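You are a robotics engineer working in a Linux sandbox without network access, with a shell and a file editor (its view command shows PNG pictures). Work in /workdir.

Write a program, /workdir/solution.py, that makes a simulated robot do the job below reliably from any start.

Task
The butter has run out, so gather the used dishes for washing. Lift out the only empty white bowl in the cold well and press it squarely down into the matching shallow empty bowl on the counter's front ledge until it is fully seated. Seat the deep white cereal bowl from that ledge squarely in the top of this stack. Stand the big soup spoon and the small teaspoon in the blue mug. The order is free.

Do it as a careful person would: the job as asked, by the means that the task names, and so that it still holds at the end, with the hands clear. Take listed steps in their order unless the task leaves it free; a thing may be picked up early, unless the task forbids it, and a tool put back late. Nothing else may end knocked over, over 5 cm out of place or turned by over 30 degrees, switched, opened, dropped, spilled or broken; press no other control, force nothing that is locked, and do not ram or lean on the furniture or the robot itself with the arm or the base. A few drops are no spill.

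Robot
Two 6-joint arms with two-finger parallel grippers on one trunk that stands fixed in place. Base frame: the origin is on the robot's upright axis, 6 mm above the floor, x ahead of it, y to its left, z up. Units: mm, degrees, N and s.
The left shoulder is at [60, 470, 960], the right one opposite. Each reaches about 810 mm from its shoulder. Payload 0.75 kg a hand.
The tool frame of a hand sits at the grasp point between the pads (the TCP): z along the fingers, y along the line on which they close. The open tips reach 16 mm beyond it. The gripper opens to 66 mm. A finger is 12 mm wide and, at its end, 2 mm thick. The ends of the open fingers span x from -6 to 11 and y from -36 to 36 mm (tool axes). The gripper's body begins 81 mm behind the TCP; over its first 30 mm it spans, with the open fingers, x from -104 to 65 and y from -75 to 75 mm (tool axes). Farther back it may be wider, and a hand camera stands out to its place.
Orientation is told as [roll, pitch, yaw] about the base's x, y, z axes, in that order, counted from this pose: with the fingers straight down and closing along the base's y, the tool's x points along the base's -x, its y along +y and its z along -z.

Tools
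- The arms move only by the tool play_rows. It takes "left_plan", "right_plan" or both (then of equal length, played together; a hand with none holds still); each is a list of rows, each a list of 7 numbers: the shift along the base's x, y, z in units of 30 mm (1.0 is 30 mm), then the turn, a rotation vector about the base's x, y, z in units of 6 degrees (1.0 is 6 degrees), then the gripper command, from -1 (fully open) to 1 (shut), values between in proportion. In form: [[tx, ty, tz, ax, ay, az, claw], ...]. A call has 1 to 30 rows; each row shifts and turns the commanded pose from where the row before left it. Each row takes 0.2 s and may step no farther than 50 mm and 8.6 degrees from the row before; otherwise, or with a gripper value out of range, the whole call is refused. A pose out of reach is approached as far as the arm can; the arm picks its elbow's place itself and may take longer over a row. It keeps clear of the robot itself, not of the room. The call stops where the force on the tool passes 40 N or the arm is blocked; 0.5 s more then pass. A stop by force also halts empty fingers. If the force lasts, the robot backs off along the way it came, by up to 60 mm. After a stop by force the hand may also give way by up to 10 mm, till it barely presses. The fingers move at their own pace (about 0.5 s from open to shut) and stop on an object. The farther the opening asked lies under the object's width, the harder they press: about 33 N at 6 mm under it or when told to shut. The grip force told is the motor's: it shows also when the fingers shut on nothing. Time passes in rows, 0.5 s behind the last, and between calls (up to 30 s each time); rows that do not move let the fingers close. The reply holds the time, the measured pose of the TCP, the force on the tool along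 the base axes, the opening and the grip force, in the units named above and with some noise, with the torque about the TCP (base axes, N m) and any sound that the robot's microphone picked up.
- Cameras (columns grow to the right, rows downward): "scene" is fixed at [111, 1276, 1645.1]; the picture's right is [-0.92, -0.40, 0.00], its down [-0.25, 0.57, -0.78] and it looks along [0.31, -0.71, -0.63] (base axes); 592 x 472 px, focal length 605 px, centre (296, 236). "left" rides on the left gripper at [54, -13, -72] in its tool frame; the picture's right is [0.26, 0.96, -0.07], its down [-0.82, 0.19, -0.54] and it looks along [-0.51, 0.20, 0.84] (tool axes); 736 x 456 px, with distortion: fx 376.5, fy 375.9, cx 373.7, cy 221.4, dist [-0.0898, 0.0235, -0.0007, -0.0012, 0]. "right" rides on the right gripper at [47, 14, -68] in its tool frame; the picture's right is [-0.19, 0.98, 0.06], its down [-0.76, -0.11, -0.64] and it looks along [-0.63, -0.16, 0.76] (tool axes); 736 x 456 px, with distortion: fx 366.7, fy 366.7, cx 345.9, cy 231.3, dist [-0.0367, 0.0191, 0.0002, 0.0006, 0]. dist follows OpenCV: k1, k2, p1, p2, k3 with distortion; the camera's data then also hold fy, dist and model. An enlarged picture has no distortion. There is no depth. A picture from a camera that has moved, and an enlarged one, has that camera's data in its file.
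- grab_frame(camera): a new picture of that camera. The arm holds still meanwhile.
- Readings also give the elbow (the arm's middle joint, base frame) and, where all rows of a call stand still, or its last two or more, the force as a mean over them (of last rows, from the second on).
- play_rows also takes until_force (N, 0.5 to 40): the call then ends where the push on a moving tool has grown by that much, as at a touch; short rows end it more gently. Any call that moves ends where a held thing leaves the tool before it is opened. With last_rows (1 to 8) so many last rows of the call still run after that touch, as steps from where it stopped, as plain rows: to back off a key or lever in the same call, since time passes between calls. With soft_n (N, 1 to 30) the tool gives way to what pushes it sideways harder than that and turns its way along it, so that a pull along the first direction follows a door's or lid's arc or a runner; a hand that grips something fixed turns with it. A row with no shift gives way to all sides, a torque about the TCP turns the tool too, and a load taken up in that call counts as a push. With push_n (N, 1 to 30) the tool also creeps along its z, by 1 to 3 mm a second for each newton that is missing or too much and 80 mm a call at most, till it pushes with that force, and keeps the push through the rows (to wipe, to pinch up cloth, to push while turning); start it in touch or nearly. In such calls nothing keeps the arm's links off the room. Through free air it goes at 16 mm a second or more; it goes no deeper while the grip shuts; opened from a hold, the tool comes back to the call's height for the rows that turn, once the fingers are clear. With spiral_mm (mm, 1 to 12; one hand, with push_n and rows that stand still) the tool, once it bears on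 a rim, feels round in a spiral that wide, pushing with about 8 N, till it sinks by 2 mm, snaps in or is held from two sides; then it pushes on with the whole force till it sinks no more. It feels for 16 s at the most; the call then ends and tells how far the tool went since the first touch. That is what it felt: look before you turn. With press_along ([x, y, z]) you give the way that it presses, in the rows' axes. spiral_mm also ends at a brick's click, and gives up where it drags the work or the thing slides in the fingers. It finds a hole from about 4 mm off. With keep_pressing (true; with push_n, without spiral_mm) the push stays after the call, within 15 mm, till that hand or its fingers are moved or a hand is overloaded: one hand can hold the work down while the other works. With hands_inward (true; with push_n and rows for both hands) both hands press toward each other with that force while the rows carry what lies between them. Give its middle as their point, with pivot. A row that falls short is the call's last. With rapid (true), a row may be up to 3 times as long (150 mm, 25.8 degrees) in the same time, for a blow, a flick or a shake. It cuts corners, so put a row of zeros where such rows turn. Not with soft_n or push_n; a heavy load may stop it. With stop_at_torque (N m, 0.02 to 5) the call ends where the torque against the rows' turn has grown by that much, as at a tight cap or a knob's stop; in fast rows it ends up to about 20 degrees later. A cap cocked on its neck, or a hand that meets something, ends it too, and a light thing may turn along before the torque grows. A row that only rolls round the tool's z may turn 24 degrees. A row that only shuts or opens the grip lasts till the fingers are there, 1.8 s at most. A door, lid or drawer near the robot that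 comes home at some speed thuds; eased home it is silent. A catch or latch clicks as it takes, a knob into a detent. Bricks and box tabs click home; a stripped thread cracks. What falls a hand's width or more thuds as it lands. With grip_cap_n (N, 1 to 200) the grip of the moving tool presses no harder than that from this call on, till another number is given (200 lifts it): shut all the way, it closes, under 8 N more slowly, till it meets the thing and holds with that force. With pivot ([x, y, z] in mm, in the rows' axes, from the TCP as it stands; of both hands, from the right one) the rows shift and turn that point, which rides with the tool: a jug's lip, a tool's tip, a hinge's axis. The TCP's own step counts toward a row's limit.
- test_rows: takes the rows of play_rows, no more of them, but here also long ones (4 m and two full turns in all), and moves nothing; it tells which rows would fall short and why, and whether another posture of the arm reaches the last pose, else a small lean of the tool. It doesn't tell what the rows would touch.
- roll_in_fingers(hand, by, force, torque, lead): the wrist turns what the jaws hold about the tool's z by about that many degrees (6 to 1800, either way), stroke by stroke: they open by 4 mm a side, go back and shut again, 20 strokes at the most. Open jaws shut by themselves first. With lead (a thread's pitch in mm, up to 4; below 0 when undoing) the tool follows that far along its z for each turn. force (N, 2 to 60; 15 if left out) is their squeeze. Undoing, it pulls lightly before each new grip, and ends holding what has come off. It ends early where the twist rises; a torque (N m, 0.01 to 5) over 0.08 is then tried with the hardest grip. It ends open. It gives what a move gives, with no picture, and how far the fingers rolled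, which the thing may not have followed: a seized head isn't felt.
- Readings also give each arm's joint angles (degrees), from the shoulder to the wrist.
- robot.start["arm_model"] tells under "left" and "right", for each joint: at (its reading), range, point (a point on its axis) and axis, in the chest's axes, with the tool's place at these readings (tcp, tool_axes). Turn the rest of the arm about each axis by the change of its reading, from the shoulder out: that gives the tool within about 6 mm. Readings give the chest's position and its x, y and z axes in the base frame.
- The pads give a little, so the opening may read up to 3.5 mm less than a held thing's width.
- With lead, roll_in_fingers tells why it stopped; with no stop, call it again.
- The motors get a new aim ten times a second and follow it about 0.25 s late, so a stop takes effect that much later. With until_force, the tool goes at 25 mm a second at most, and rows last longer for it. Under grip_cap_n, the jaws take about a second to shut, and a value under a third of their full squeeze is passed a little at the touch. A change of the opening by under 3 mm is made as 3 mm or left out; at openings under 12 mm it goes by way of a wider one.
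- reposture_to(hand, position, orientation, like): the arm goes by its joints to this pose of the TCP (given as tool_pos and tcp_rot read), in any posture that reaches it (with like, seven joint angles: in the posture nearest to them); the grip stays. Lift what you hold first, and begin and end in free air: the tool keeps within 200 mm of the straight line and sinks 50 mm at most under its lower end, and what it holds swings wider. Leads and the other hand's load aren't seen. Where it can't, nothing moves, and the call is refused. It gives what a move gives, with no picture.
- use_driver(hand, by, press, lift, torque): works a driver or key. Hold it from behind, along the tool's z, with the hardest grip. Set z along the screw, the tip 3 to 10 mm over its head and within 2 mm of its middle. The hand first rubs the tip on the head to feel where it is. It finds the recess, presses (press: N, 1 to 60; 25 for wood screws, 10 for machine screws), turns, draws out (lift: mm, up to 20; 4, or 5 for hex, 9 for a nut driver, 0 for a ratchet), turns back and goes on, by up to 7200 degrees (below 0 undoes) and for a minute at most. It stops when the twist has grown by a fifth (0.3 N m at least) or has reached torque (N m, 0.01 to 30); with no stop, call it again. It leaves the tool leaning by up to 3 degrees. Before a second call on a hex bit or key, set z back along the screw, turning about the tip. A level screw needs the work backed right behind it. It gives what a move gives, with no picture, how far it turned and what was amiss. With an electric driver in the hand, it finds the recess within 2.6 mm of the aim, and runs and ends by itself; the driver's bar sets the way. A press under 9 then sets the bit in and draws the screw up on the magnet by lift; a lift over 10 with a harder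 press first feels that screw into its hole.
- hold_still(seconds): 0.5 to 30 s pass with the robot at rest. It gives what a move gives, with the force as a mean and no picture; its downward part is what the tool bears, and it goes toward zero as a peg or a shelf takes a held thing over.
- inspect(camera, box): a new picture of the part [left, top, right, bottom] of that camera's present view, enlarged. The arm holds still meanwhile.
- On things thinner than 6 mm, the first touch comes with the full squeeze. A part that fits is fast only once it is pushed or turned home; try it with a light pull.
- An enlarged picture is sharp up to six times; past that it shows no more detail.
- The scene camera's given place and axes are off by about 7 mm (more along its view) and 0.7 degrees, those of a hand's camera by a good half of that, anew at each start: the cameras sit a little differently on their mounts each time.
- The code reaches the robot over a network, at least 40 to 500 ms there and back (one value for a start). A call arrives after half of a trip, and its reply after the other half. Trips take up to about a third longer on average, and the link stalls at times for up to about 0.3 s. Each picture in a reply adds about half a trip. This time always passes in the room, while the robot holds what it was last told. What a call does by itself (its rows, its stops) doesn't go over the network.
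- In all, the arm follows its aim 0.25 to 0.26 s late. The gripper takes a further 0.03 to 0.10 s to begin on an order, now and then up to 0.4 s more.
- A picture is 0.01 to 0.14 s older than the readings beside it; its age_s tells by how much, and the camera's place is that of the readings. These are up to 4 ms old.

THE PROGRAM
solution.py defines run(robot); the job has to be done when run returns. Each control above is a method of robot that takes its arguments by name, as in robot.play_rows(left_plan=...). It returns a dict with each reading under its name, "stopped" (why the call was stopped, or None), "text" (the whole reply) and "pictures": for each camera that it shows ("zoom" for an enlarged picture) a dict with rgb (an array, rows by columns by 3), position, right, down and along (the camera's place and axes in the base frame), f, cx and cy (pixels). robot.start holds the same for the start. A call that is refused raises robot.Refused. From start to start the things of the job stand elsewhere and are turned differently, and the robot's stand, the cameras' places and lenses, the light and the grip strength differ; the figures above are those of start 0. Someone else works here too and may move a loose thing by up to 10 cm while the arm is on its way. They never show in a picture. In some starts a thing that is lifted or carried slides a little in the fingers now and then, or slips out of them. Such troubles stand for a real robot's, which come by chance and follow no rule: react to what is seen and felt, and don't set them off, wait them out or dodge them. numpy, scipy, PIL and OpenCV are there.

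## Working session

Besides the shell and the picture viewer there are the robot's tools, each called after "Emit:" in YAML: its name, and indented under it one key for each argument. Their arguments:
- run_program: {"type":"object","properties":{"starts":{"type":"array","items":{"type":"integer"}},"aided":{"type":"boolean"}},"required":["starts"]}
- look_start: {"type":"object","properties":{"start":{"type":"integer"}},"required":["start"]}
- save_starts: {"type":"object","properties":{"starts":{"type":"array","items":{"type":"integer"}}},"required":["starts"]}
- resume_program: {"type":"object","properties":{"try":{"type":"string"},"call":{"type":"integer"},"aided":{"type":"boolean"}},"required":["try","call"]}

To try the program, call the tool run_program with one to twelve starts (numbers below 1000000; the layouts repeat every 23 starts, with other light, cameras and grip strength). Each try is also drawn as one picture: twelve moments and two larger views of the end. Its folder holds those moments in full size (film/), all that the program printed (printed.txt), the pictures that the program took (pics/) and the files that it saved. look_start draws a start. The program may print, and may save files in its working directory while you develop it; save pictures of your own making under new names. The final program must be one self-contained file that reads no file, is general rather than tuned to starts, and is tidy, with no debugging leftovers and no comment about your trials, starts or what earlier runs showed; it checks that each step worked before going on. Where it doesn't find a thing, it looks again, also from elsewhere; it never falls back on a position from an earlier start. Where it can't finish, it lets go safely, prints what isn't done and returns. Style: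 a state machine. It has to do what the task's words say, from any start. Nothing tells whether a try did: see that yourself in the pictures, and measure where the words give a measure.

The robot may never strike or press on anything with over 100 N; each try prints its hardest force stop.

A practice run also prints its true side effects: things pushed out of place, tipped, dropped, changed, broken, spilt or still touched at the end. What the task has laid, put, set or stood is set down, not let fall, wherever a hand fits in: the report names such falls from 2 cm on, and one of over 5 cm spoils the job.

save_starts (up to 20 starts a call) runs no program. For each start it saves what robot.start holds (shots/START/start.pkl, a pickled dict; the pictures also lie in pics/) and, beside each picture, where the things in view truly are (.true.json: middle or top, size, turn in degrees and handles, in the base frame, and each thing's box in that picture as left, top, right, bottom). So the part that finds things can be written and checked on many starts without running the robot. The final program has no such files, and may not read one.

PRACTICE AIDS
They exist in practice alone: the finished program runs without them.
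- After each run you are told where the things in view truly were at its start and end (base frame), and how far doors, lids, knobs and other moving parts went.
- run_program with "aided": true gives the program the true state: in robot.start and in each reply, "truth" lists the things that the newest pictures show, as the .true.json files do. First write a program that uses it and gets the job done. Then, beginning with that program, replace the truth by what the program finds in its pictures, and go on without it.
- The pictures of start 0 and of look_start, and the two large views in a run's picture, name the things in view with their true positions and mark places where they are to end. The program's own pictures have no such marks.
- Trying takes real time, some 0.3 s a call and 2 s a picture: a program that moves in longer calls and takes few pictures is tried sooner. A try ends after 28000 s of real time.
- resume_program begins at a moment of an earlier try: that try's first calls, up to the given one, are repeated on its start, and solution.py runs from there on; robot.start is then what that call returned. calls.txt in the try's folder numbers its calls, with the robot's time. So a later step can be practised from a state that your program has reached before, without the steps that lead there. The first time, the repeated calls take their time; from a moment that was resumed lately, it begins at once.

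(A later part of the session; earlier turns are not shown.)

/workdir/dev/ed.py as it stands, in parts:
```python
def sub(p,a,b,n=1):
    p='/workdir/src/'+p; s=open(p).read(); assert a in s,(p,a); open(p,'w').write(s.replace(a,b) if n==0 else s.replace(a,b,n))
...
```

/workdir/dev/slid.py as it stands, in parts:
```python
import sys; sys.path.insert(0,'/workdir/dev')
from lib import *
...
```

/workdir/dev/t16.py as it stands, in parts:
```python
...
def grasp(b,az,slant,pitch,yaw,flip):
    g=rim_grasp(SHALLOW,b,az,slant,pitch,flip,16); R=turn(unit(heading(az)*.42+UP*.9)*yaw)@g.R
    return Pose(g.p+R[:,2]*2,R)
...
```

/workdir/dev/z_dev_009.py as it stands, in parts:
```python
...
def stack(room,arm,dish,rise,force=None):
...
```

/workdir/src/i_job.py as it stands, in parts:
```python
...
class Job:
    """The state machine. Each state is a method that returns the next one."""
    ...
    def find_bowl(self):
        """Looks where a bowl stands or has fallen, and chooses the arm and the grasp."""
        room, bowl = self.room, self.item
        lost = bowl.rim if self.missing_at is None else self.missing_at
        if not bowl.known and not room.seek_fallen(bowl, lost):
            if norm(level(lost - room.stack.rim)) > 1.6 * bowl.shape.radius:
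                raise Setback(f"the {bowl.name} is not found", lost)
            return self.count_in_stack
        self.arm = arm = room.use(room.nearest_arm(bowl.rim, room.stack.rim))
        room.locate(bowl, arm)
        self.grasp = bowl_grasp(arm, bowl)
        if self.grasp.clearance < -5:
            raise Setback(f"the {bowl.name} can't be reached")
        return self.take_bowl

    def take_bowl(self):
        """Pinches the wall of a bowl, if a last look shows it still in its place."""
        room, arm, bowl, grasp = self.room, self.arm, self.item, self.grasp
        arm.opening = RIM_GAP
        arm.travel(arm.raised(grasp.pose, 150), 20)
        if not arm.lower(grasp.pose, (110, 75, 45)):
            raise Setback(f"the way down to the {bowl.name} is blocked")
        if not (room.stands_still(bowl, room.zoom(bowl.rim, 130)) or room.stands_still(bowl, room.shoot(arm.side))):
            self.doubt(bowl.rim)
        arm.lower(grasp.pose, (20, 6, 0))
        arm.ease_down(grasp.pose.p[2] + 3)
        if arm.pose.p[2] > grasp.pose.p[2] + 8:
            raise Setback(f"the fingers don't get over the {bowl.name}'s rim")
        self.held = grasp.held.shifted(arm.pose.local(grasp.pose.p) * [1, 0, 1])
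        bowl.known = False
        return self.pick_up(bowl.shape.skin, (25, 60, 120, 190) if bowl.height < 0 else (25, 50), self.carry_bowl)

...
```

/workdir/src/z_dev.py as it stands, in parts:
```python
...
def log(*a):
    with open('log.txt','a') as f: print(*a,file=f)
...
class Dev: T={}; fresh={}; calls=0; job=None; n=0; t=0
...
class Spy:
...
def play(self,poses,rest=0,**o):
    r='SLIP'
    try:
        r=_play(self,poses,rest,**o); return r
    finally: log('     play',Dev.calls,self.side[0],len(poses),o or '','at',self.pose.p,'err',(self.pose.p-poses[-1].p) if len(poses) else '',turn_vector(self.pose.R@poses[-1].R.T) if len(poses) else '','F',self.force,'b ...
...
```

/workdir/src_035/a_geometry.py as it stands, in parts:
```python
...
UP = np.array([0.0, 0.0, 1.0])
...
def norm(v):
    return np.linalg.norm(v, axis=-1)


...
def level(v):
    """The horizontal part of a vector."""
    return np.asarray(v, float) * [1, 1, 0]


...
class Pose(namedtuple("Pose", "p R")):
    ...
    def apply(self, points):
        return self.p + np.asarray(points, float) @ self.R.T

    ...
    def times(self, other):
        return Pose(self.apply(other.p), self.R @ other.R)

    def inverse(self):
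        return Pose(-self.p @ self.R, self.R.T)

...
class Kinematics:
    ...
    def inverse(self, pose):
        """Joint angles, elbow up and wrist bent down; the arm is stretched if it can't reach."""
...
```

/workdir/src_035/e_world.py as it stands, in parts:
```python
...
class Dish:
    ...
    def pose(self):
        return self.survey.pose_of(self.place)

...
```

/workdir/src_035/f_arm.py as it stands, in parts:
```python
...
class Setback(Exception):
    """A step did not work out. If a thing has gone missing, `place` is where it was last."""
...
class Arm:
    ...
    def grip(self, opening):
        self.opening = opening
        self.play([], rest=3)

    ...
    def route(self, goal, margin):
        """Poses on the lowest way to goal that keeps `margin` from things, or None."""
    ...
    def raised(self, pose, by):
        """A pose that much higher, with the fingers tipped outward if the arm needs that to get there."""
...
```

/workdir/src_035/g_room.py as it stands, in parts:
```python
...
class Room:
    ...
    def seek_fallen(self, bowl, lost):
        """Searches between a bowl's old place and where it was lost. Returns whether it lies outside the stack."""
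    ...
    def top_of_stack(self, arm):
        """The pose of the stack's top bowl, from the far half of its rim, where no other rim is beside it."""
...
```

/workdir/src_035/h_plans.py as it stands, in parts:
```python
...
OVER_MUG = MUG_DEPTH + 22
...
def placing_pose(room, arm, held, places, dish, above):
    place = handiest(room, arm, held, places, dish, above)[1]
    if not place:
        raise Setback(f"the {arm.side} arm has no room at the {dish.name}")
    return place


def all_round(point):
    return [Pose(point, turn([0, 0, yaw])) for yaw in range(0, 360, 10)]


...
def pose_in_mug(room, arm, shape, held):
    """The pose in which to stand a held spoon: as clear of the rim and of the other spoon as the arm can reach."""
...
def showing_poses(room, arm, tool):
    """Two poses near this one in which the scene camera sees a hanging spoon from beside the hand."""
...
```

Emit:
run_program:
  starts: [96,88]
  aided: true

```text
start 96: the program ran to its end; ended at 363 s after 218 calls; force stops 14, the hardest at 40 N; side effects: none; picture: runs/039_start96/film.png
truly, at the start (base frame, mm): butter bowl middle [715.0, 315.0, 800.0], turned -91.0 degrees; spare bowl top [500.0, 294.0, 915.0], turned -97.0 degrees; cereal bowl middle [518.0, 474.0, 943.0], turned 100.0 degrees; butter bowl top [715.0, 315.0, 781.0], turned -91.0 degrees; soup spoon middle [368.0, 107.0, 919.0], turned 78.0 degrees; mug top [523.0, 62.0, 916.0], turned 82.0 degrees; teaspoon middle [543.0, -170.0, 917.0], turned 108.0 degrees; spare bowl middle [500.0, 294.0, 934.0], turned -97.0 degrees; mug middle [525.0, 80.0, 957.0], turned 82.0 degrees; fridge switch middle [318.0, 93.0, 802.0], turned to 10.0 degrees (shut -10.0, open 10.0); glass cupboard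 drawer middle [486.0, -531.0, 789.0], slid to 0.0 (shut 0.0, open 475.0); cold well thermostat middle [343.0, 527.0, 800.0], turned to -25.0 degrees (shut -75.0, open 75.0)
truly, at the end (base frame, mm): butter bowl middle [500.0, 294.0, 943.0], turned -17.0 degrees; spare bowl top [500.0, 294.0, 915.0], turned -97.0 degrees; cereal bowl middle [500.0, 294.0, 958.0], turned -103.0 degrees; butter bowl top [500.0, 294.0, 924.0], turned -17.0 degrees; soup spoon middle [368.0, 107.0, 919.0], turned 78.0 degrees; mug top [523.0, 62.0, 916.0], turned 82.0 degrees; teaspoon middle [543.0, -170.0, 917.0], turned 108.0 degrees; spare bowl middle [500.0, 294.0, 934.0], turned -97.0 degrees; glass cupboard drawer middle [486.0, -531.0, 789.0], slid to 0.0 (shut 0.0, open 475.0)
truly, parts that move: fridge switch turns from -10 (shut) to 10 (open) degrees: 10 at the start, 10 to 10 on the way, 10 at the end; glass cupboard drawer slides from 0 (shut) to 475 (open) mm: 0 at the start, 0 to 0 on the way, 0 at the end; cold well thermostat turns from -75 (shut) to 75 (open) degrees: -25 at the start, -25 to -25 on the way, -25 at the end; cooling switch turns from -10 (shut) to 10 (open) degrees: 10 at the start, 10 to 10 on the way, 10 at the end
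Setback: the left hand has lost its hold
All done.

start 88: the program ran to its end; ended at 554 s after 294 calls; force stops 14, the hardest at 40 N; side effects: none; picture: runs/039_start88/film.png
truly, at the start (base frame, mm): butter bowl middle [690.0, 643.0, 797.0], turned -87.0 degrees; spare bowl top [518.0, 607.0, 912.0], turned -78.0 degrees; cereal bowl middle [508.0, 803.0, 940.0], turned -88.0 degrees; butter bowl top [690.0, 643.0, 778.0], turned -87.0 degrees; soup spoon middle [341.0, 442.0, 916.0], turned -92.0 degrees; teaspoon middle [452.0, 169.0, 913.0], turned -78.0 degrees; mug middle [503.0, 425.0, 954.0], turned 172.0 degrees; spare bowl middle [518.0, 607.0, 931.0], turned -78.0 degrees; tumbler middle [506.0, -586.0, 949.0], turned -93.0 degrees; fridge switch middle [311.0, 415.0, 799.0], turned to 10.0 degrees (shut -10.0, open 10.0); fridge thermostat middle [299.0, 330.0, 796.0], turned to -25.0 degrees (shut -75.0, open 75.0); tumbler middle [501.0, -696.0, 949.0], turned -93.0 degrees; mug middle [604.0, -431.0, 954.0], turned -113.0 degrees; foil lid middle [642.0, 458.0, 834.0], its own corners [[613.0, 455.0, 836.0], [650.0, 429.0, 843.0], [671.0, 460.0, 832.0], [635.0, 484.0, 826.0]], 100% lying open; foil lid middle [664.0, 499.0, 838.0], its own corners [[640.0, 499.0, 823.0], [654.0, 482.0, 862.0], [688.0, 499.0, 853.0], [673.0, 515.0, 816.0]], 64% lying open; orange juice paddle middle [693.0, -666.0, 1081.0], turned to -0.0 degrees (shut 0.0, open 22.0)
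truly, at the end (base frame, mm): butter bowl middle [516.0, 610.0, 940.0], turned -54.0 degrees; spare bowl top [516.0, 610.0, 912.0], turned -74.0 degrees; cereal bowl middle [517.0, 610.0, 955.0], turned -86.0 degrees; butter bowl top [516.0, 610.0, 921.0], turned -54.0 degrees; soup spoon middle [341.0, 442.0, 916.0], turned -92.0 degrees; teaspoon middle [452.0, 169.0, 913.0], turned -78.0 degrees; mug middle [503.0, 425.0, 954.0], turned 172.0 degrees; tumbler middle [506.0, -586.0, 949.0], turned -93.0 degrees; spare bowl middle [516.0, 610.0, 931.0], turned -74.0 degrees; tumbler middle [501.0, -696.0, 949.0], turned -93.0 degrees; mug middle [604.0, -431.0, 954.0], turned -113.0 degrees; orange juice paddle middle [693.0, -666.0, 1081.0], turned to -0.0 degrees (shut 0.0, open 22.0)
truly, parts that move: fridge switch turns from -10 (shut) to 10 (open) degrees: 10 at the start, 10 to 10 on the way, 10 at the end; fridge thermostat turns from -75 (shut) to 75 (open) degrees: -25 at the start, -25 to -25 on the way, -25 at the end; orange juice paddle turns from 0 (shut) to 22 (open) degrees: -0 at the start, -0 to -0 on the way, -0 at the end
Setback: the cereal bowl is not seen where it was
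All done.
```

```bash
cd /workdir && for d in 039_start96 039_start88; do echo == $d; grep -e STATE -e FALLEN -e SETBACK runs/$d/log.txt | grep -v "ERR" | sed -E 's/STATE //; s/ bowl call/ /; s/ cpu.*//' | cut -c1-130 | tr '\n' ';'; echo; done
```

```text
== 039_start96
look_round  call 0 t 0;find_bowl butter  19 t 29.7;take_bowl butter  21 t 34.5;SETBACK Setback('the left hand has lost its hold');recover butter  34 t 51.3;find_bowl butter  39 t 60.1;  FALLEN True [715.9 335.5 829.4] 0.2 {'name': 'butter bowl', 'centre': [717.0, 340.0, 800.0], 'size': [147.0, 145.0, 50.0], 'yaw';take_bowl butter  46 t 74.5;carry_bowl butter  61 t 98.1;regrip_bowl butter  64 t 106.0;put_back butter  65 t 107.2;recover butter  78 t 125.1;find_bowl butter  83 t 135.5;  FALLEN True [721.5 337.1 829.5] 0.4 {'name': 'butter bowl', 'centre': [723.0, 342.0, 800.0], 'size': [147.0, 145.0, 50.0], 'yaw';take_bowl butter  88 t 146.0;carry_bowl butter  104 t 170.5;nest_bowl butter  110 t 180.4;square_bowl butter  119 t 192.1;press_bowl butter  121 t 196.4;find_bowl cereal  129 t 213.4;take_bowl cereal  131 t 216.7;carry_bowl cereal  142 t 230.4;regrip_bowl cereal  142 t 230.4;put_back cereal  143 t 231.7;recover cereal  150 t 241.1;find_bowl cereal  151 t 242.8;  FALLEN True [512.5 472.4 981.2] 1.0 {'name': 'cereal bowl', 'centre': [515.0, 471.0, 943.0], 'size': [150.0, 148.0, 68.0], 'yaw';take_bowl cereal  156 t 249.5;carry_bowl cereal  167 t 267.6;regrip_bowl cereal  168 t 273.1;put_back cereal  169 t 274.3;recover cereal  178 t 292.2;find_bowl cereal  179 t 293.9;  FALLEN True [512.5 467.2 983.1] 0.2 {'name': 'cereal bowl', 'centre': [512.0, 471.0, 943.0], 'size': [150.0, 148.0, 68.0], 'yaw';take_bowl cereal  184 t 302.9;carry_bowl cereal  195 t 321.7;nest_bowl cereal  199 t 329.9;square_bowl cereal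  208 t 341.6;press_bowl cereal  210 t 345.2;finish cereal  218 t 362.9;
== 039_start88
look_round  call 0 t 0;find_bowl butter  18 t 32.5;take_bowl butter  20 t 36.5;carry_bowl butter  35 t 70.0;regrip_bowl butter  35 t 70.0;put_back butter  36 t 71.5;recover butter  47 t 89.3;find_bowl butter  50 t 95.6;  FALLEN True [716.1 627.3 817.7] 3.9 {'name': 'butter bowl', 'centre': [719.0, 626.0, 797.0], 'size': [147.0, 145.0, 50.0], 'yaw';take_bowl butter  55 t 107.5;carry_bowl butter  70 t 133.7;regrip_bowl butter  71 t 137.8;put_back butter  72 t 139.3;recover butter  87 t 162.9;find_bowl butter  92 t 172.9;  FALLEN True [726.7 626.  818.8] 6.0 {'name': 'butter bowl', 'centre': [728.0, 625.0, 797.0], 'size': [147.0, 145.0, 50.0], 'yaw';take_bowl butter  97 t 185.2;carry_bowl butter  113 t 215.3;nest_bowl butter  119 t 226.7;square_bowl butter  128 t 241.1;press_bowl butter  172 t 305.6;find_bowl cereal  180 t 321.9;take_bowl cereal  182 t 327.2;carry_bowl cereal  193 t 344.7;regrip_bowl cereal  193 t 344.7;put_back cereal  194 t 346.2;recover cereal  201 t 358.8;find_bowl cereal  202 t 360.7;  FALLEN True [508.5 799.7 975.7] 1.1 {'name': 'cereal bowl', 'centre': [509.0, 799.0, 940.0], 'size': [150.0, 148.0, 68.0], 'yaw';take_bowl cereal  207 t 372.0;SETBACK Setback('the cereal bowl is not seen where it was');recover cereal  213 t 384.0;find_bowl cereal  214 t 387.1;take_bowl cereal  216 t 392.8;carry_bowl cereal  227 t 414.5;regrip_bowl cereal  230 t 423.3;put_back cereal  231 t 424.8;recover cereal  238 t 438.5;find_bowl cereal  239 t 440.4;  FALLEN True [527.9 885.3 979.1] 0.5 {'name': 'cereal bowl', 'centre': [529.0, 885.0, 940.0], 'size': [150.0, 148.0, 68.0], 'yaw';take_bowl cereal  244 t 453.8;carry_bowl cereal  257 t 479.6;nest_bowl cereal  261 t 486.4;square_bowl cereal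  270 t 501.0;press_bowl cereal  286 t 533.1;finish cereal  294 t 552.8;
```

```bash
cd /workdir && python - <<'EOF'
import sys
sys.path.insert(0,'/workdir/dev')
from ed import *
sub('i_job.py','''        lost = bowl.rim if self.missing_at is None else self.missing_at
        if not bowl.known and not room.seek_fallen(bowl, lost):
            if norm(level(lost - room.stack.rim)) > 1.6 * bowl.shape.radius:
                raise Setback(f"the {bowl.name} is not found", lost)
            return self.count_in_stack
        self.arm = arm''','''        if not bowl.known:
            return self.find_fallen_bowl
        self.arm = arm''')
sub('i_job.py','''"""Looks where a bowl stands or has fallen, and chooses the arm and the grasp."""''','''"""Looks where a bowl stands, and chooses the arm and the grasp."""''')
sub('i_job.py','''    def take_bowl(self):
''','''    def find_fallen_bowl(self):
        """Looks where a bowl has got to that has left the hand, and whether it has knocked the stack askew."""
        room, bowl = self.room, self.item
        lost = bowl.rim if self.missing_at is None else self.missing_at
        if not room.seek_fallen(bowl, lost):
            if norm(level(lost - room.stack.rim)) > 1.6 * bowl.shape.radius:
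                raise Setback(f"the {bowl.name} is not found", lost)
            return self.count_in_stack
        if room.stack is not room.base and room.top_of_stack(self.arm).tilt > self.SQUARE:
            self.todo = {room.stack: self.square_bowl, **self.todo}
        return self.choose

    def take_bowl(self):
''')
EOF
cp /tmp/z_dev_keep.py src/z_dev.py && cat >> src/z_dev.py <<'EOF'
DROP={'cereal bowl':1}
_carry=Job.carry_bowl
def carry(self):
    if DROP.get(self.item.name):
        DROP[self.item.name]=0; room,arm,bowl=self.room,self.arm,self.item
        seat = room.stack.rim + UP * bowl.shape.nesting
        tool = placing_pose(room, arm, self.held, all_round(seat), room.stack, 80).times(self.held.inverse())
        poses=arm.route(arm.raised(tool,110),20)
        off=[40,70,100,130][int(abs(room.robot.start['left_tool_pos'][1])*10)%4]
        k=next(k for k,p in enumerate(poses) if norm(level(p.apply(self.held.p)-seat))<off+10)
        arm.play(poses[:k+1]); log('  INJECTED DROP at',arm.pose.apply(self.held.p)-seat)
        arm.grip(25); arm.opening=0; arm.play(poses[k+1:],rest=4)
    return _carry(self)
Job.carry_bowl=carry
def run(robot):
    Dev.job=Job(Spy(robot))
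    for k in Dev.job.room.spoons: del Dev.job.todo[k]
    Dev.job.run()
EOF
./build.sh
```

```text
2250 solution.py
```

Emit:
run_program:
  starts: [93,97,91,98,99,90]
  aided: true

```text
start 93: the program ran to its end; ended at 223 s after 150 calls; force stops 0; side effects: none; picture: runs/040_start93/film.png
truly, at the start (base frame, mm): butter bowl middle [605.0, -306.0, 783.0], turned -96.0 degrees; spare bowl top [375.0, -329.0, 899.0], turned -101.0 degrees; cereal bowl middle [416.0, -141.0, 927.0], turned -106.0 degrees; butter bowl top [605.0, -306.0, 765.0], turned -96.0 degrees; soup spoon middle [343.0, -773.0, 902.0], turned -156.0 degrees; mug top [394.0, -615.0, 900.0], turned 66.0 degrees; teaspoon middle [287.0, -593.0, 900.0], turned -133.0 degrees; side plate middle [429.0, 376.0, 933.0], turned -100.0 degrees; side plate middle [429.0, 376.0, 927.0], turned -105.0 degrees; side plate middle [429.0, 376.0, 915.0], turned -93.0 degrees; spare bowl middle [375.0, -329.0, 917.0], turned -101.0 degrees; side plate middle [429.0, 377.0, 909.0], turned -99.0 degrees; side plate middle [429.0, 376.0, 903.0], turned -113.0 degrees; mug middle [402.0, -599.0, 940.0], turned 66.0 degrees; side plate middle [687.0, 464.0, 903.0], turned -95.0 degrees; plate cupboard drawer middle [516.0, 419.0, 772.0], slid to 0.0 (shut 0.0, open 475.0)
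truly, at the end (base frame, mm): butter bowl middle [371.0, -325.0, 926.0], turned -37.0 degrees; spare bowl top [371.0, -325.0, 899.0], turned -97.0 degrees; cereal bowl middle [371.0, -325.0, 941.0], turned -149.0 degrees; butter bowl top [371.0, -325.0, 907.0], turned -37.0 degrees; soup spoon middle [343.0, -773.0, 902.0], turned -156.0 degrees; mug top [394.0, -615.0, 900.0], turned 66.0 degrees; teaspoon middle [287.0, -593.0, 900.0], turned -133.0 degrees; side plate middle [429.0, 376.0, 933.0], turned -100.0 degrees; mug middle [402.0, -599.0, 940.0], turned 66.0 degrees; side plate middle [429.0, 376.0, 927.0], turned -105.0 degrees; spare bowl middle [371.0, -325.0, 917.0], turned -97.0 degrees; side plate middle [429.0, 376.0, 915.0], turned -93.0 degrees; side plate middle [429.0, 377.0, 909.0], turned -99.0 degrees; side plate middle [429.0, 376.0, 903.0], turned -113.0 degrees; foil lid middle [549.0, -499.0, 820.0], its own corners [[521.0, -500.0, 822.0], [556.0, -528.0, 829.0], [578.0, -497.0, 818.0], [543.0, -472.0, 812.0]], 100% lying open; foil lid middle [573.0, -458.0, 824.0], its own corners [[548.0, -457.0, 809.0], [562.0, -475.0, 848.0], [597.0, -459.0, 839.0], [582.0, -442.0, 802.0]], 64% lying open
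truly, parts that move: plate cupboard drawer slides from 0 (shut) to 475 (open) mm: 0 at the start, 0 to 0 on the way, 0 at the end; cold well thermostat turns from -75 (shut) to 75 (open) degrees: -25 at the start, -25 to -25 on the way, -25 at the end
Setback: the right hand has lost its hold
Setback: the cereal bowl is not seen where it was
All done.

start 97: the program ran to its end; ended at 182 s after 117 calls; force stops 2, the hardest at 40 N; side effects: none; picture: runs/040_start97/film.png
truly, at the start (base frame, mm): butter bowl middle [709.0, 300.0, 784.0], turned -91.0 degrees; spare bowl top [496.0, 231.0, 899.0], turned -85.0 degrees; cereal bowl middle [478.0, 411.0, 927.0], turned 97.0 degrees; butter bowl top [709.0, 300.0, 765.0], turned -91.0 degrees; soup spoon middle [447.0, -198.0, 902.0], turned -95.0 degrees; mug top [567.0, 3.0, 900.0], turned 57.0 degrees; teaspoon middle [409.0, -19.0, 900.0], turned 128.0 degrees; spare bowl middle [496.0, 231.0, 918.0], turned -85.0 degrees; fridge thermostat middle [344.0, -68.0, 783.0], turned to -25.0 degrees (shut -75.0, open 75.0); fridge switch middle [344.0, 18.0, 785.0], turned to 10.0 degrees (shut -10.0, open 10.0); mug middle [577.0, 18.0, 940.0], turned 57.0 degrees; cold well thermostat middle [300.0, 451.0, 783.0], turned to -25.0 degrees (shut -75.0, open 75.0); cooling switch middle [300.0, 536.0, 785.0], turned to 10.0 degrees (shut -10.0, open 10.0); canopy light switch middle [294.0, 611.0, 785.0], turned to 10.0 degrees (shut -10.0, open 10.0)
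truly, at the end (base frame, mm): butter bowl middle [487.0, 229.0, 926.0], turned -35.0 degrees; spare bowl top [487.0, 229.0, 899.0], turned -75.0 degrees; cereal bowl middle [487.0, 229.0, 942.0], turned 30.0 degrees; butter bowl top [487.0, 229.0, 907.0], turned -35.0 degrees; soup spoon middle [447.0, -198.0, 902.0], turned -95.0 degrees; teaspoon middle [409.0, -19.0, 900.0], turned 128.0 degrees; spare bowl middle [487.0, 229.0, 918.0], turned -75.0 degrees; kitchen scale tare button middle [659.0, -438.0, 912.0], slid to -0.0 (shut 0.0, open 2.0)
truly, parts that move: fridge thermostat turns from -75 (shut) to 75 (open) degrees: -25 at the start, -25 to -25 on the way, -25 at the end; fridge switch turns from -10 (shut) to 10 (open) degrees: 10 at the start, 10 to 10 on the way, 10 at the end; cold well thermostat turns from -75 (shut) to 75 (open) degrees: -25 at the start, -25 to -25 on the way, -25 at the end; cooling switch turns from -10 (shut) to 10 (open) degrees: 10 at the start, 10 to 10 on the way, 10 at the end; canopy light switch turns from -10 (shut) to 10 (open) degrees: 10 at the start, 10 to 10 on the way, 10 at the end; kitchen scale tare button slides from 0 (shut) to 2 (open) mm: -0 at the start, -0 to -0 on the way, -0 at the end
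Setback: the left hand has lost its hold
All done.

start 91: the program ran to its end; ended at 245 s after 160 calls; force stops 0; side effects: none; picture: runs/040_start91/film.png
truly, at the start (base frame, mm): butter bowl middle [695.0, 240.0, 787.0], turned -90.0 degrees; spare bowl top [518.0, 205.0, 902.0], turned -78.0 degrees; cereal bowl middle [526.0, 396.0, 930.0], turned -175.0 degrees; butter bowl top [695.0, 240.0, 768.0], turned -90.0 degrees; soup spoon middle [361.0, 84.0, 905.0], turned -92.0 degrees; mug top [481.0, -113.0, 903.0], turned -78.0 degrees; teaspoon middle [357.0, -138.0, 903.0], turned -82.0 degrees; spare bowl middle [518.0, 205.0, 921.0], turned -78.0 degrees; mug middle [484.0, -130.0, 943.0], turned -78.0 degrees; fridge thermostat middle [297.0, -80.0, 786.0], turned to -25.0 degrees (shut -75.0, open 75.0); fridge switch middle [309.0, 5.0, 789.0], turned to 10.0 degrees (shut -10.0, open 10.0); cold well thermostat middle [324.0, 439.0, 786.0], turned to -25.0 degrees (shut -75.0, open 75.0); cooling switch middle [336.0, 524.0, 789.0], turned to 10.0 degrees (shut -10.0, open 10.0); canopy light switch middle [340.0, 599.0, 789.0], turned to 10.0 degrees (shut -10.0, open 10.0)
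truly, at the end (base frame, mm): butter bowl middle [513.0, 205.0, 929.0], turned -33.0 degrees; spare bowl top [513.0, 205.0, 902.0], turned -73.0 degrees; cereal bowl middle [513.0, 204.0, 945.0], turned 135.0 degrees; butter bowl top [513.0, 205.0, 911.0], turned -33.0 degrees; soup spoon middle [361.0, 84.0, 905.0], turned -92.0 degrees; mug top [481.0, -113.0, 903.0], turned -78.0 degrees; teaspoon middle [357.0, -138.0, 903.0], turned -82.0 degrees; kitchen scale tare button middle [608.0, -481.0, 915.0], slid to -0.0 (shut 0.0, open 2.0); spare bowl middle [513.0, 205.0, 921.0], turned -73.0 degrees
truly, parts that move: fridge thermostat turns from -75 (shut) to 75 (open) degrees: -25 at the start, -25 to -25 on the way, -25 at the end; fridge switch turns from -10 (shut) to 10 (open) degrees: 10 at the start, 10 to 10 on the way, 10 at the end; cold well thermostat turns from -75 (shut) to 75 (open) degrees: -25 at the start, -25 to -25 on the way, -25 at the end; cooling switch turns from -10 (shut) to 10 (open) degrees: 10 at the start, 10 to 10 on the way, 10 at the end; canopy light switch turns from -10 (shut) to 10 (open) degrees: 10 at the start, 10 to 10 on the way, 10 at the end; kitchen scale tare button slides from 0 (shut) to 2 (open) mm: -0 at the start, -0 to -0 on the way, -0 at the end
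Setback: the left hand has lost its hold
All done.

start 98: the program ran to its end; ended at 185 s after 123 calls; force stops 1, the hardest at 40 N; side effects: none; picture: runs/040_start98/film.png
truly, at the start (base frame, mm): butter bowl middle [630.0, -377.0, 781.0], turned -93.0 degrees; spare bowl top [450.0, -391.0, 896.0], turned 177.0 degrees; cereal bowl middle [454.0, -211.0, 924.0], turned 170.0 degrees; butter bowl top [630.0, -377.0, 762.0], turned -93.0 degrees; soup spoon middle [299.0, -456.0, 899.0], turned 79.0 degrees; mug top [412.0, -619.0, 897.0], turned -40.0 degrees; teaspoon middle [378.0, -809.0, 897.0], turned 0.0 degrees; side plate middle [397.0, 255.0, 931.0], turned -127.0 degrees; side plate middle [397.0, 255.0, 925.0], turned -132.0 degrees; side plate middle [397.0, 255.0, 919.0], turned -120.0 degrees; side plate middle [397.0, 255.0, 912.0], turned -120.0 degrees; spare bowl middle [450.0, -391.0, 915.0], turned 177.0 degrees; side plate middle [397.0, 255.0, 906.0], turned -126.0 degrees; side plate middle [397.0, 255.0, 900.0], turned -140.0 degrees; mug middle [426.0, -630.0, 938.0], turned -40.0 degrees; cold well thermostat middle [265.0, -165.0, 780.0], turned to -25.0 degrees (shut -75.0, open 75.0)
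truly, at the end (base frame, mm): butter bowl middle [444.0, -387.0, 924.0], turned -23.0 degrees; spare bowl top [444.0, -387.0, 896.0], turned 177.0 degrees; cereal bowl middle [444.0, -387.0, 939.0], turned 146.0 degrees; butter bowl top [444.0, -387.0, 905.0], turned -23.0 degrees; soup spoon middle [299.0, -456.0, 899.0], turned 79.0 degrees; teaspoon middle [378.0, -809.0, 897.0], turned 0.0 degrees; spare bowl middle [444.0, -387.0, 915.0], turned 177.0 degrees; mug middle [426.0, -630.0, 938.0], turned -40.0 degrees; side plate middle [397.0, 255.0, 931.0], turned -127.0 degrees; side plate middle [397.0, 255.0, 925.0], turned -132.0 degrees; side plate middle [397.0, 255.0, 919.0], turned -120.0 degrees; side plate middle [397.0, 255.0, 912.0], turned -120.0 degrees; side plate middle [397.0, 255.0, 906.0], turned -126.0 degrees; side plate middle [397.0, 255.0, 900.0], turned -140.0 degrees; foil lid middle [572.0, -570.0, 815.0], its own corners [[544.0, -573.0, 821.0], [580.0, -599.0, 818.0], [600.0, -566.0, 809.0], [564.0, -542.0, 813.0]], 100% lying open
truly, parts that move: cold well thermostat turns from -75 (shut) to 75 (open) degrees: -25 at the start, -25 to -25 on the way, -25 at the end
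Setback: the cereal bowl is not seen where it was
Setback: the right hand has lost its hold
All done.

start 99: the program ran to its end; ended at 215 s after 140 calls; force stops 2, the hardest at 40 N; side effects: none; picture: runs/040_start99/film.png
truly, at the start (base frame, mm): butter bowl middle [617.0, -295.0, 798.0], turned -94.0 degrees; spare bowl top [460.0, -340.0, 913.0], turned -15.0 degrees; cereal bowl middle [455.0, -135.0, 941.0], turned -128.0 degrees; butter bowl top [617.0, -295.0, 779.0], turned -94.0 degrees; soup spoon middle [256.0, -448.0, 917.0], turned 93.0 degrees; mug top [413.0, -517.0, 914.0], turned -74.0 degrees; teaspoon middle [352.0, -819.0, 914.0], turned 141.0 degrees; side plate middle [443.0, 364.0, 948.0], turned -156.0 degrees; side plate middle [444.0, 364.0, 942.0], turned -161.0 degrees; side plate middle [443.0, 364.0, 936.0], turned -150.0 degrees; side plate middle [444.0, 364.0, 930.0], turned -149.0 degrees; mug middle [418.0, -534.0, 955.0], turned -74.0 degrees; spare bowl middle [460.0, -340.0, 932.0], turned -15.0 degrees; side plate middle [444.0, 364.0, 924.0], turned -155.0 degrees; side plate middle [443.0, 364.0, 917.0], turned -169.0 degrees; fridge switch middle [229.0, -527.0, 800.0], turned to 10.0 degrees (shut -10.0, open 10.0)
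truly, at the end (base frame, mm): butter bowl middle [453.0, -340.0, 941.0], turned -51.0 degrees; spare bowl top [453.0, -340.0, 913.0], turned -11.0 degrees; cereal bowl middle [454.0, -340.0, 956.0], turned -1.0 degrees; butter bowl top [453.0, -340.0, 922.0], turned -51.0 degrees; soup spoon middle [256.0, -448.0, 917.0], turned 93.0 degrees; mug top [413.0, -517.0, 914.0], turned -74.0 degrees; teaspoon middle [352.0, -819.0, 914.0], turned 141.0 degrees; mug middle [418.0, -534.0, 955.0], turned -74.0 degrees; side plate middle [443.0, 364.0, 948.0], turned -156.0 degrees; side plate middle [444.0, 364.0, 942.0], turned -161.0 degrees; side plate middle [443.0, 364.0, 936.0], turned -150.0 degrees; side plate middle [444.0, 364.0, 930.0], turned -149.0 degrees; side plate middle [444.0, 364.0, 924.0], turned -155.0 degrees; spare bowl middle [453.0, -340.0, 932.0], turned -11.0 degrees; side plate middle [443.0, 364.0, 917.0], turned -169.0 degrees; fridge thermostat middle [216.0, -611.0, 797.0], turned to -25.0 degrees (shut -75.0, open 75.0)
truly, parts that move: fridge switch turns from -10 (shut) to 10 (open) degrees: 10 at the start, 10 to 10 on the way, 10 at the end; plate cupboard drawer slides from 0 (shut) to 475 (open) mm: 0 at the start, 0 to 0 on the way, 0 at the end; fridge thermostat turns from -75 (shut) to 75 (open) degrees: -25 at the start, -25 to -25 on the way, -25 at the end
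Setback: the right hand has lost its hold
All done.

start 90: the program ran to its end; ended at 224 s after 132 calls; force stops 2, the hardest at 40 N; side effects: none; picture: runs/040_start90/film.png
truly, at the start (base frame, mm): butter bowl middle [619.0, 634.0, 787.0], turned -83.0 degrees; spare bowl top [440.0, 592.0, 902.0], turned -178.0 degrees; cereal bowl middle [363.0, 778.0, 930.0], turned -104.0 degrees; butter bowl top [619.0, 634.0, 768.0], turned -83.0 degrees; soup spoon middle [354.0, 454.0, 906.0], turned -170.0 degrees; teaspoon middle [527.0, 214.0, 903.0], turned 86.0 degrees; mug middle [443.0, 373.0, 944.0], turned -65.0 degrees; spare bowl middle [440.0, 592.0, 921.0], turned -178.0 degrees; foil lid middle [580.0, 442.0, 824.0], its own corners [[552.0, 435.0, 826.0], [593.0, 415.0, 833.0], [608.0, 450.0, 822.0], [569.0, 467.0, 816.0]], 100% lying open; foil lid middle [595.0, 486.0, 828.0], its own corners [[571.0, 483.0, 813.0], [588.0, 468.0, 852.0], [619.0, 490.0, 843.0], [601.0, 504.0, 806.0]], 64% lying open; cream cheese portion middle [599.0, 480.0, 824.0], turned -37.0 degrees; foil lid middle [591.0, 516.0, 822.0], its own corners [[568.0, 533.0, 815.0], [579.0, 489.0, 812.0], [613.0, 499.0, 828.0], [601.0, 541.0, 831.0]], 100% lying open; foil lid middle [609.0, 448.0, 825.0], its own corners [[600.0, 432.0, 847.0], [620.0, 473.0, 841.0], [619.0, 464.0, 802.0], [600.0, 426.0, 810.0]], 21% lying open; cream cheese portion middle [594.0, 517.0, 814.0], turned -74.0 degrees; cream cheese portion middle [617.0, 445.0, 825.0], turned 64.0 degrees; foil lid middle [599.0, 478.0, 808.0], its own corners [[572.0, 469.0, 807.0], [611.0, 454.0, 825.0], [627.0, 486.0, 808.0], [588.0, 500.0, 793.0]], 100% lying open
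truly, at the end (base frame, mm): butter bowl middle [436.0, 593.0, 930.0], turned -17.0 degrees; spare bowl top [436.0, 593.0, 902.0], turned -177.0 degrees; cereal bowl middle [436.0, 593.0, 945.0], turned -114.0 degrees; butter bowl top [436.0, 593.0, 911.0], turned -17.0 degrees; soup spoon middle [354.0, 454.0, 906.0], turned -170.0 degrees; teaspoon middle [527.0, 214.0, 903.0], turned 86.0 degrees; mug middle [443.0, 373.0, 944.0], turned -65.0 degrees; spare bowl middle [436.0, 593.0, 921.0], turned -177.0 degrees; tumbler middle [613.0, -610.0, 941.0], turned -84.0 degrees; foil lid middle [580.0, 442.0, 824.0], its own corners [[552.0, 435.0, 826.0], [593.0, 415.0, 833.0], [608.0, 450.0, 822.0], [569.0, 467.0, 816.0]], 100% lying open; foil lid middle [595.0, 486.0, 828.0], its own corners [[571.0, 483.0, 813.0], [588.0, 468.0, 852.0], [620.0, 490.0, 843.0], [602.0, 504.0, 806.0]], 64% lying open; mug middle [685.0, -441.0, 944.0], turned -104.0 degrees; foil lid middle [591.0, 516.0, 822.0], its own corners [[568.0, 533.0, 815.0], [579.0, 489.0, 812.0], [613.0, 499.0, 828.0], [602.0, 541.0, 831.0]], 100% lying open; cream cheese portion middle [599.0, 480.0, 824.0], turned -37.0 degrees
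Setback: the left hand has lost its hold
All done.
```

```bash
cd /workdir && for d in runs/040_*; do echo == $d; sed -n '/INJECTED/,$p' $d/log.txt | grep -e INJECTED -e STATE -e FALLEN -e SETBACK -e "top tilt" -e "TRUE spare" -e "TRUE butter"| grep -v "ERR" | sed -E 's/STATE //; s/ bowl call.*//; s/\{.name.*centre//; s/ +/ /g' | cut -c1-100 | tr '\n' ';'; echo; done
```

```text
== runs/040_start90
 INJECTED DROP at [-60.4 118.4 66.5];recover cereal;find_bowl cereal;find_fallen_bowl cereal; FALLEN True [377.3 722.6 974.2] 8.7 ': [375.0, 716.0, 935.0], 'size': [150.0, 148.0, 68.0], 'yaw': ; top tilt [ 0.2 -0. ] true 0;find_bowl cereal;take_bowl cereal;carry_bowl cereal;nest_bowl cereal;square_bowl cereal; top tilt [ 0.9 -0. ] true 0;press_bowl cereal; top tilt [ 0.8 -0. ] true 0;finish cereal;
== runs/040_start91
 INJECTED DROP at [ -1.9 123.8 79.7];recover cereal;find_bowl cereal;find_fallen_bowl cereal; TRUE butter bowl [513.0, 205.0, 929.0] moved [ 1. -2. 0.] yaw -33.0 tilt 0 z [904.0, 954.0]; TRUE spare bowl [513.0, 205.0, 921.0] moved [ 1. -2. 0.] yaw -73.0 tilt 0 z [896.0, 946.0]; FALLEN True [513.5 346.2 974.8] 12.9 ': [508.0, 339.0, 937.0], 'size': [150.0, 148.0, 68.0], 'yaw':; top tilt [2.9 1.7] true 0;find_bowl cereal;take_bowl cereal;carry_bowl cereal;nest_bowl cereal;square_bowl cereal; top tilt [1.9 0.6] true 0;press_bowl cereal; top tilt [1.6 0.4] true 0;finish cereal;
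== runs/040_start93
 INJECTED DROP at [ 22.9 103.2 67.6];recover cereal;find_bowl cereal;find_fallen_bowl cereal; TRUE butter bowl [370.0, -330.0, 928.0] moved [-2. -8. 2.] yaw -37.0 tilt 7 z [892.0, 965.0]; TRUE spare bowl [371.0, -325.0, 917.0] moved [-1. -2. 0.] yaw -97.0 tilt 0 z [893.0, 942.0]; FALLEN True [ 406.6 -191.8 972.4] 30.5 ': [401.0, -210.0, 940.0], 'size': [150.0, 148.0, 68.0], 'ya; top tilt [1. 6.3] true 7;square_bowl butter; top tilt [1. 6.2] true 7; TRUE butter bowl [371.0, -325.0, 926.0] moved [ 1. 5. -2.] yaw -37.0 tilt 0 z [901.0, 951.0]; top tilt [0.1 0.2] true 0;press_bowl butter; top tilt [0. 0.2] true 0;find_bowl cereal;take_bowl cereal;SETBACK Setback('the cereal bowl is not seen where it was');recover cereal;find_bowl cereal;take_bowl cereal;carry_bowl cereal;nest_bowl cereal;square_bowl cereal; top tilt [-0.4 -0.6] true 0;press_bowl cereal; top tilt [-0.4 -0.7] true 0;finish cereal;
== runs/040_start97
 INJECTED DROP at [ -3.1 65.4 105.6];recover cereal;find_bowl cereal;find_fallen_bowl cereal; TRUE butter bowl [487.0, 229.0, 926.0] moved [-3. -4. -2.] yaw -35.0 tilt 0 z [901.0, 951.0]; TRUE spare bowl [487.0, 229.0, 918.0] moved [-3. -5. 0.] yaw -75.0 tilt 0 z [893.0, 942.0]; FALLEN True [503.3 369. 971.9] 24.1 ': [502.0, 356.0, 937.0], 'size': [150.0, 148.0, 68.0], 'yaw': ; top tilt [0.5 0.1] true 0;find_bowl cereal;take_bowl cereal;carry_bowl cereal;nest_bowl cereal;square_bowl cereal; top tilt [ 0.2 -0.4] true 0;press_bowl cereal; top tilt [ 0.2 -0.4] true 0;finish cereal;
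== runs/040_start98
 INJECTED DROP at [-31.1 136.2 52.2];recover cereal;find_bowl cereal;find_fallen_bowl cereal; TRUE butter bowl [444.0, -388.0, 924.0] moved [ 0. -4. 0.] yaw -23.0 tilt 2 z [895.0, 953.0]; TRUE spare bowl [444.0, -387.0, 915.0] moved [ 0. -2. 0.] yaw 177.0 tilt 0 z [890.0, 940.0]; FALLEN True [ 409.2 -249. 965. ] 7.0 ': [408.0, -255.0, 928.0], 'size': [150.0, 148.0, 68.0], 'yaw'; top tilt [-0.5 2.5] true 2;find_bowl cereal;take_bowl cereal;carry_bowl cereal;nest_bowl cereal;square_bowl cereal; top tilt [-0.3 -0.1] true 0;press_bowl cereal; top tilt [-0.3 -0.2] true 0;finish cereal;
== runs/040_start99
 INJECTED DROP at [-57.3 45.6 122.5];recover cereal;find_bowl cereal;find_fallen_bowl cereal; TRUE butter bowl [453.0, -341.0, 941.0] moved [-4. -4. -1.] yaw -51.0 tilt 1 z [914.0, 968.0]; TRUE spare bowl [453.0, -340.0, 932.0] moved [-3. -3. 0.] yaw -11.0 tilt 0 z [907.0, 957.0]; FALLEN True [ 376.7 -222.4 983.6] 21.9 ': [389.0, -231.0, 952.0], 'size': [150.0, 148.0, 68.0], 'ya; top tilt [-0.4 1.2] true 1;find_bowl cereal;take_bowl cereal;carry_bowl cereal;nest_bowl cereal;square_bowl cereal; top tilt [-0.5 -0.6] true 0;press_bowl cereal; top tilt [-0.5 -0.6] true 0;finish cereal;
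```

```bash
cd /workdir && sed -i "s/^DROP={'cereal bowl':1}/DROP={'butter bowl':1,'teaspoon':1,'soup spoon':1}/; s/^    for k in Dev.job.room.spoons: del Dev.job.todo\[k\]$/    pass/" src/z_dev.py && cat >> src/z_dev.py <<'EOF'
_view=Job.view_spoon
def view(self):
    if DROP.get(self.item.name):
        DROP[self.item.name]=0
        room, arm, shape, held = self.room, self.arm, self.item.shape, self.grasp.held
        tool = pose_in_mug(room, arm, shape, held).times(held.inverse())
        goal = showing_poses(room, arm, arm.raised(tool, OVER_MUG + 60))[0]
        poses=arm.route(goal,20)
        k=int(len(poses)*[.25,.45,.65,.85][int(abs(arm.told.p[1])*10)%4])
        arm.play(poses[:k+1]); log('  INJECTED DROP at',arm.pose.apply(self.held.p),k,len(poses))
        arm.grip(16); arm.opening=0; arm.play(poses[k+1:],rest=4)
    return _view(self)
Job.view_spoon=view
EOF
./build.sh
```

```text
2263 solution.py
```

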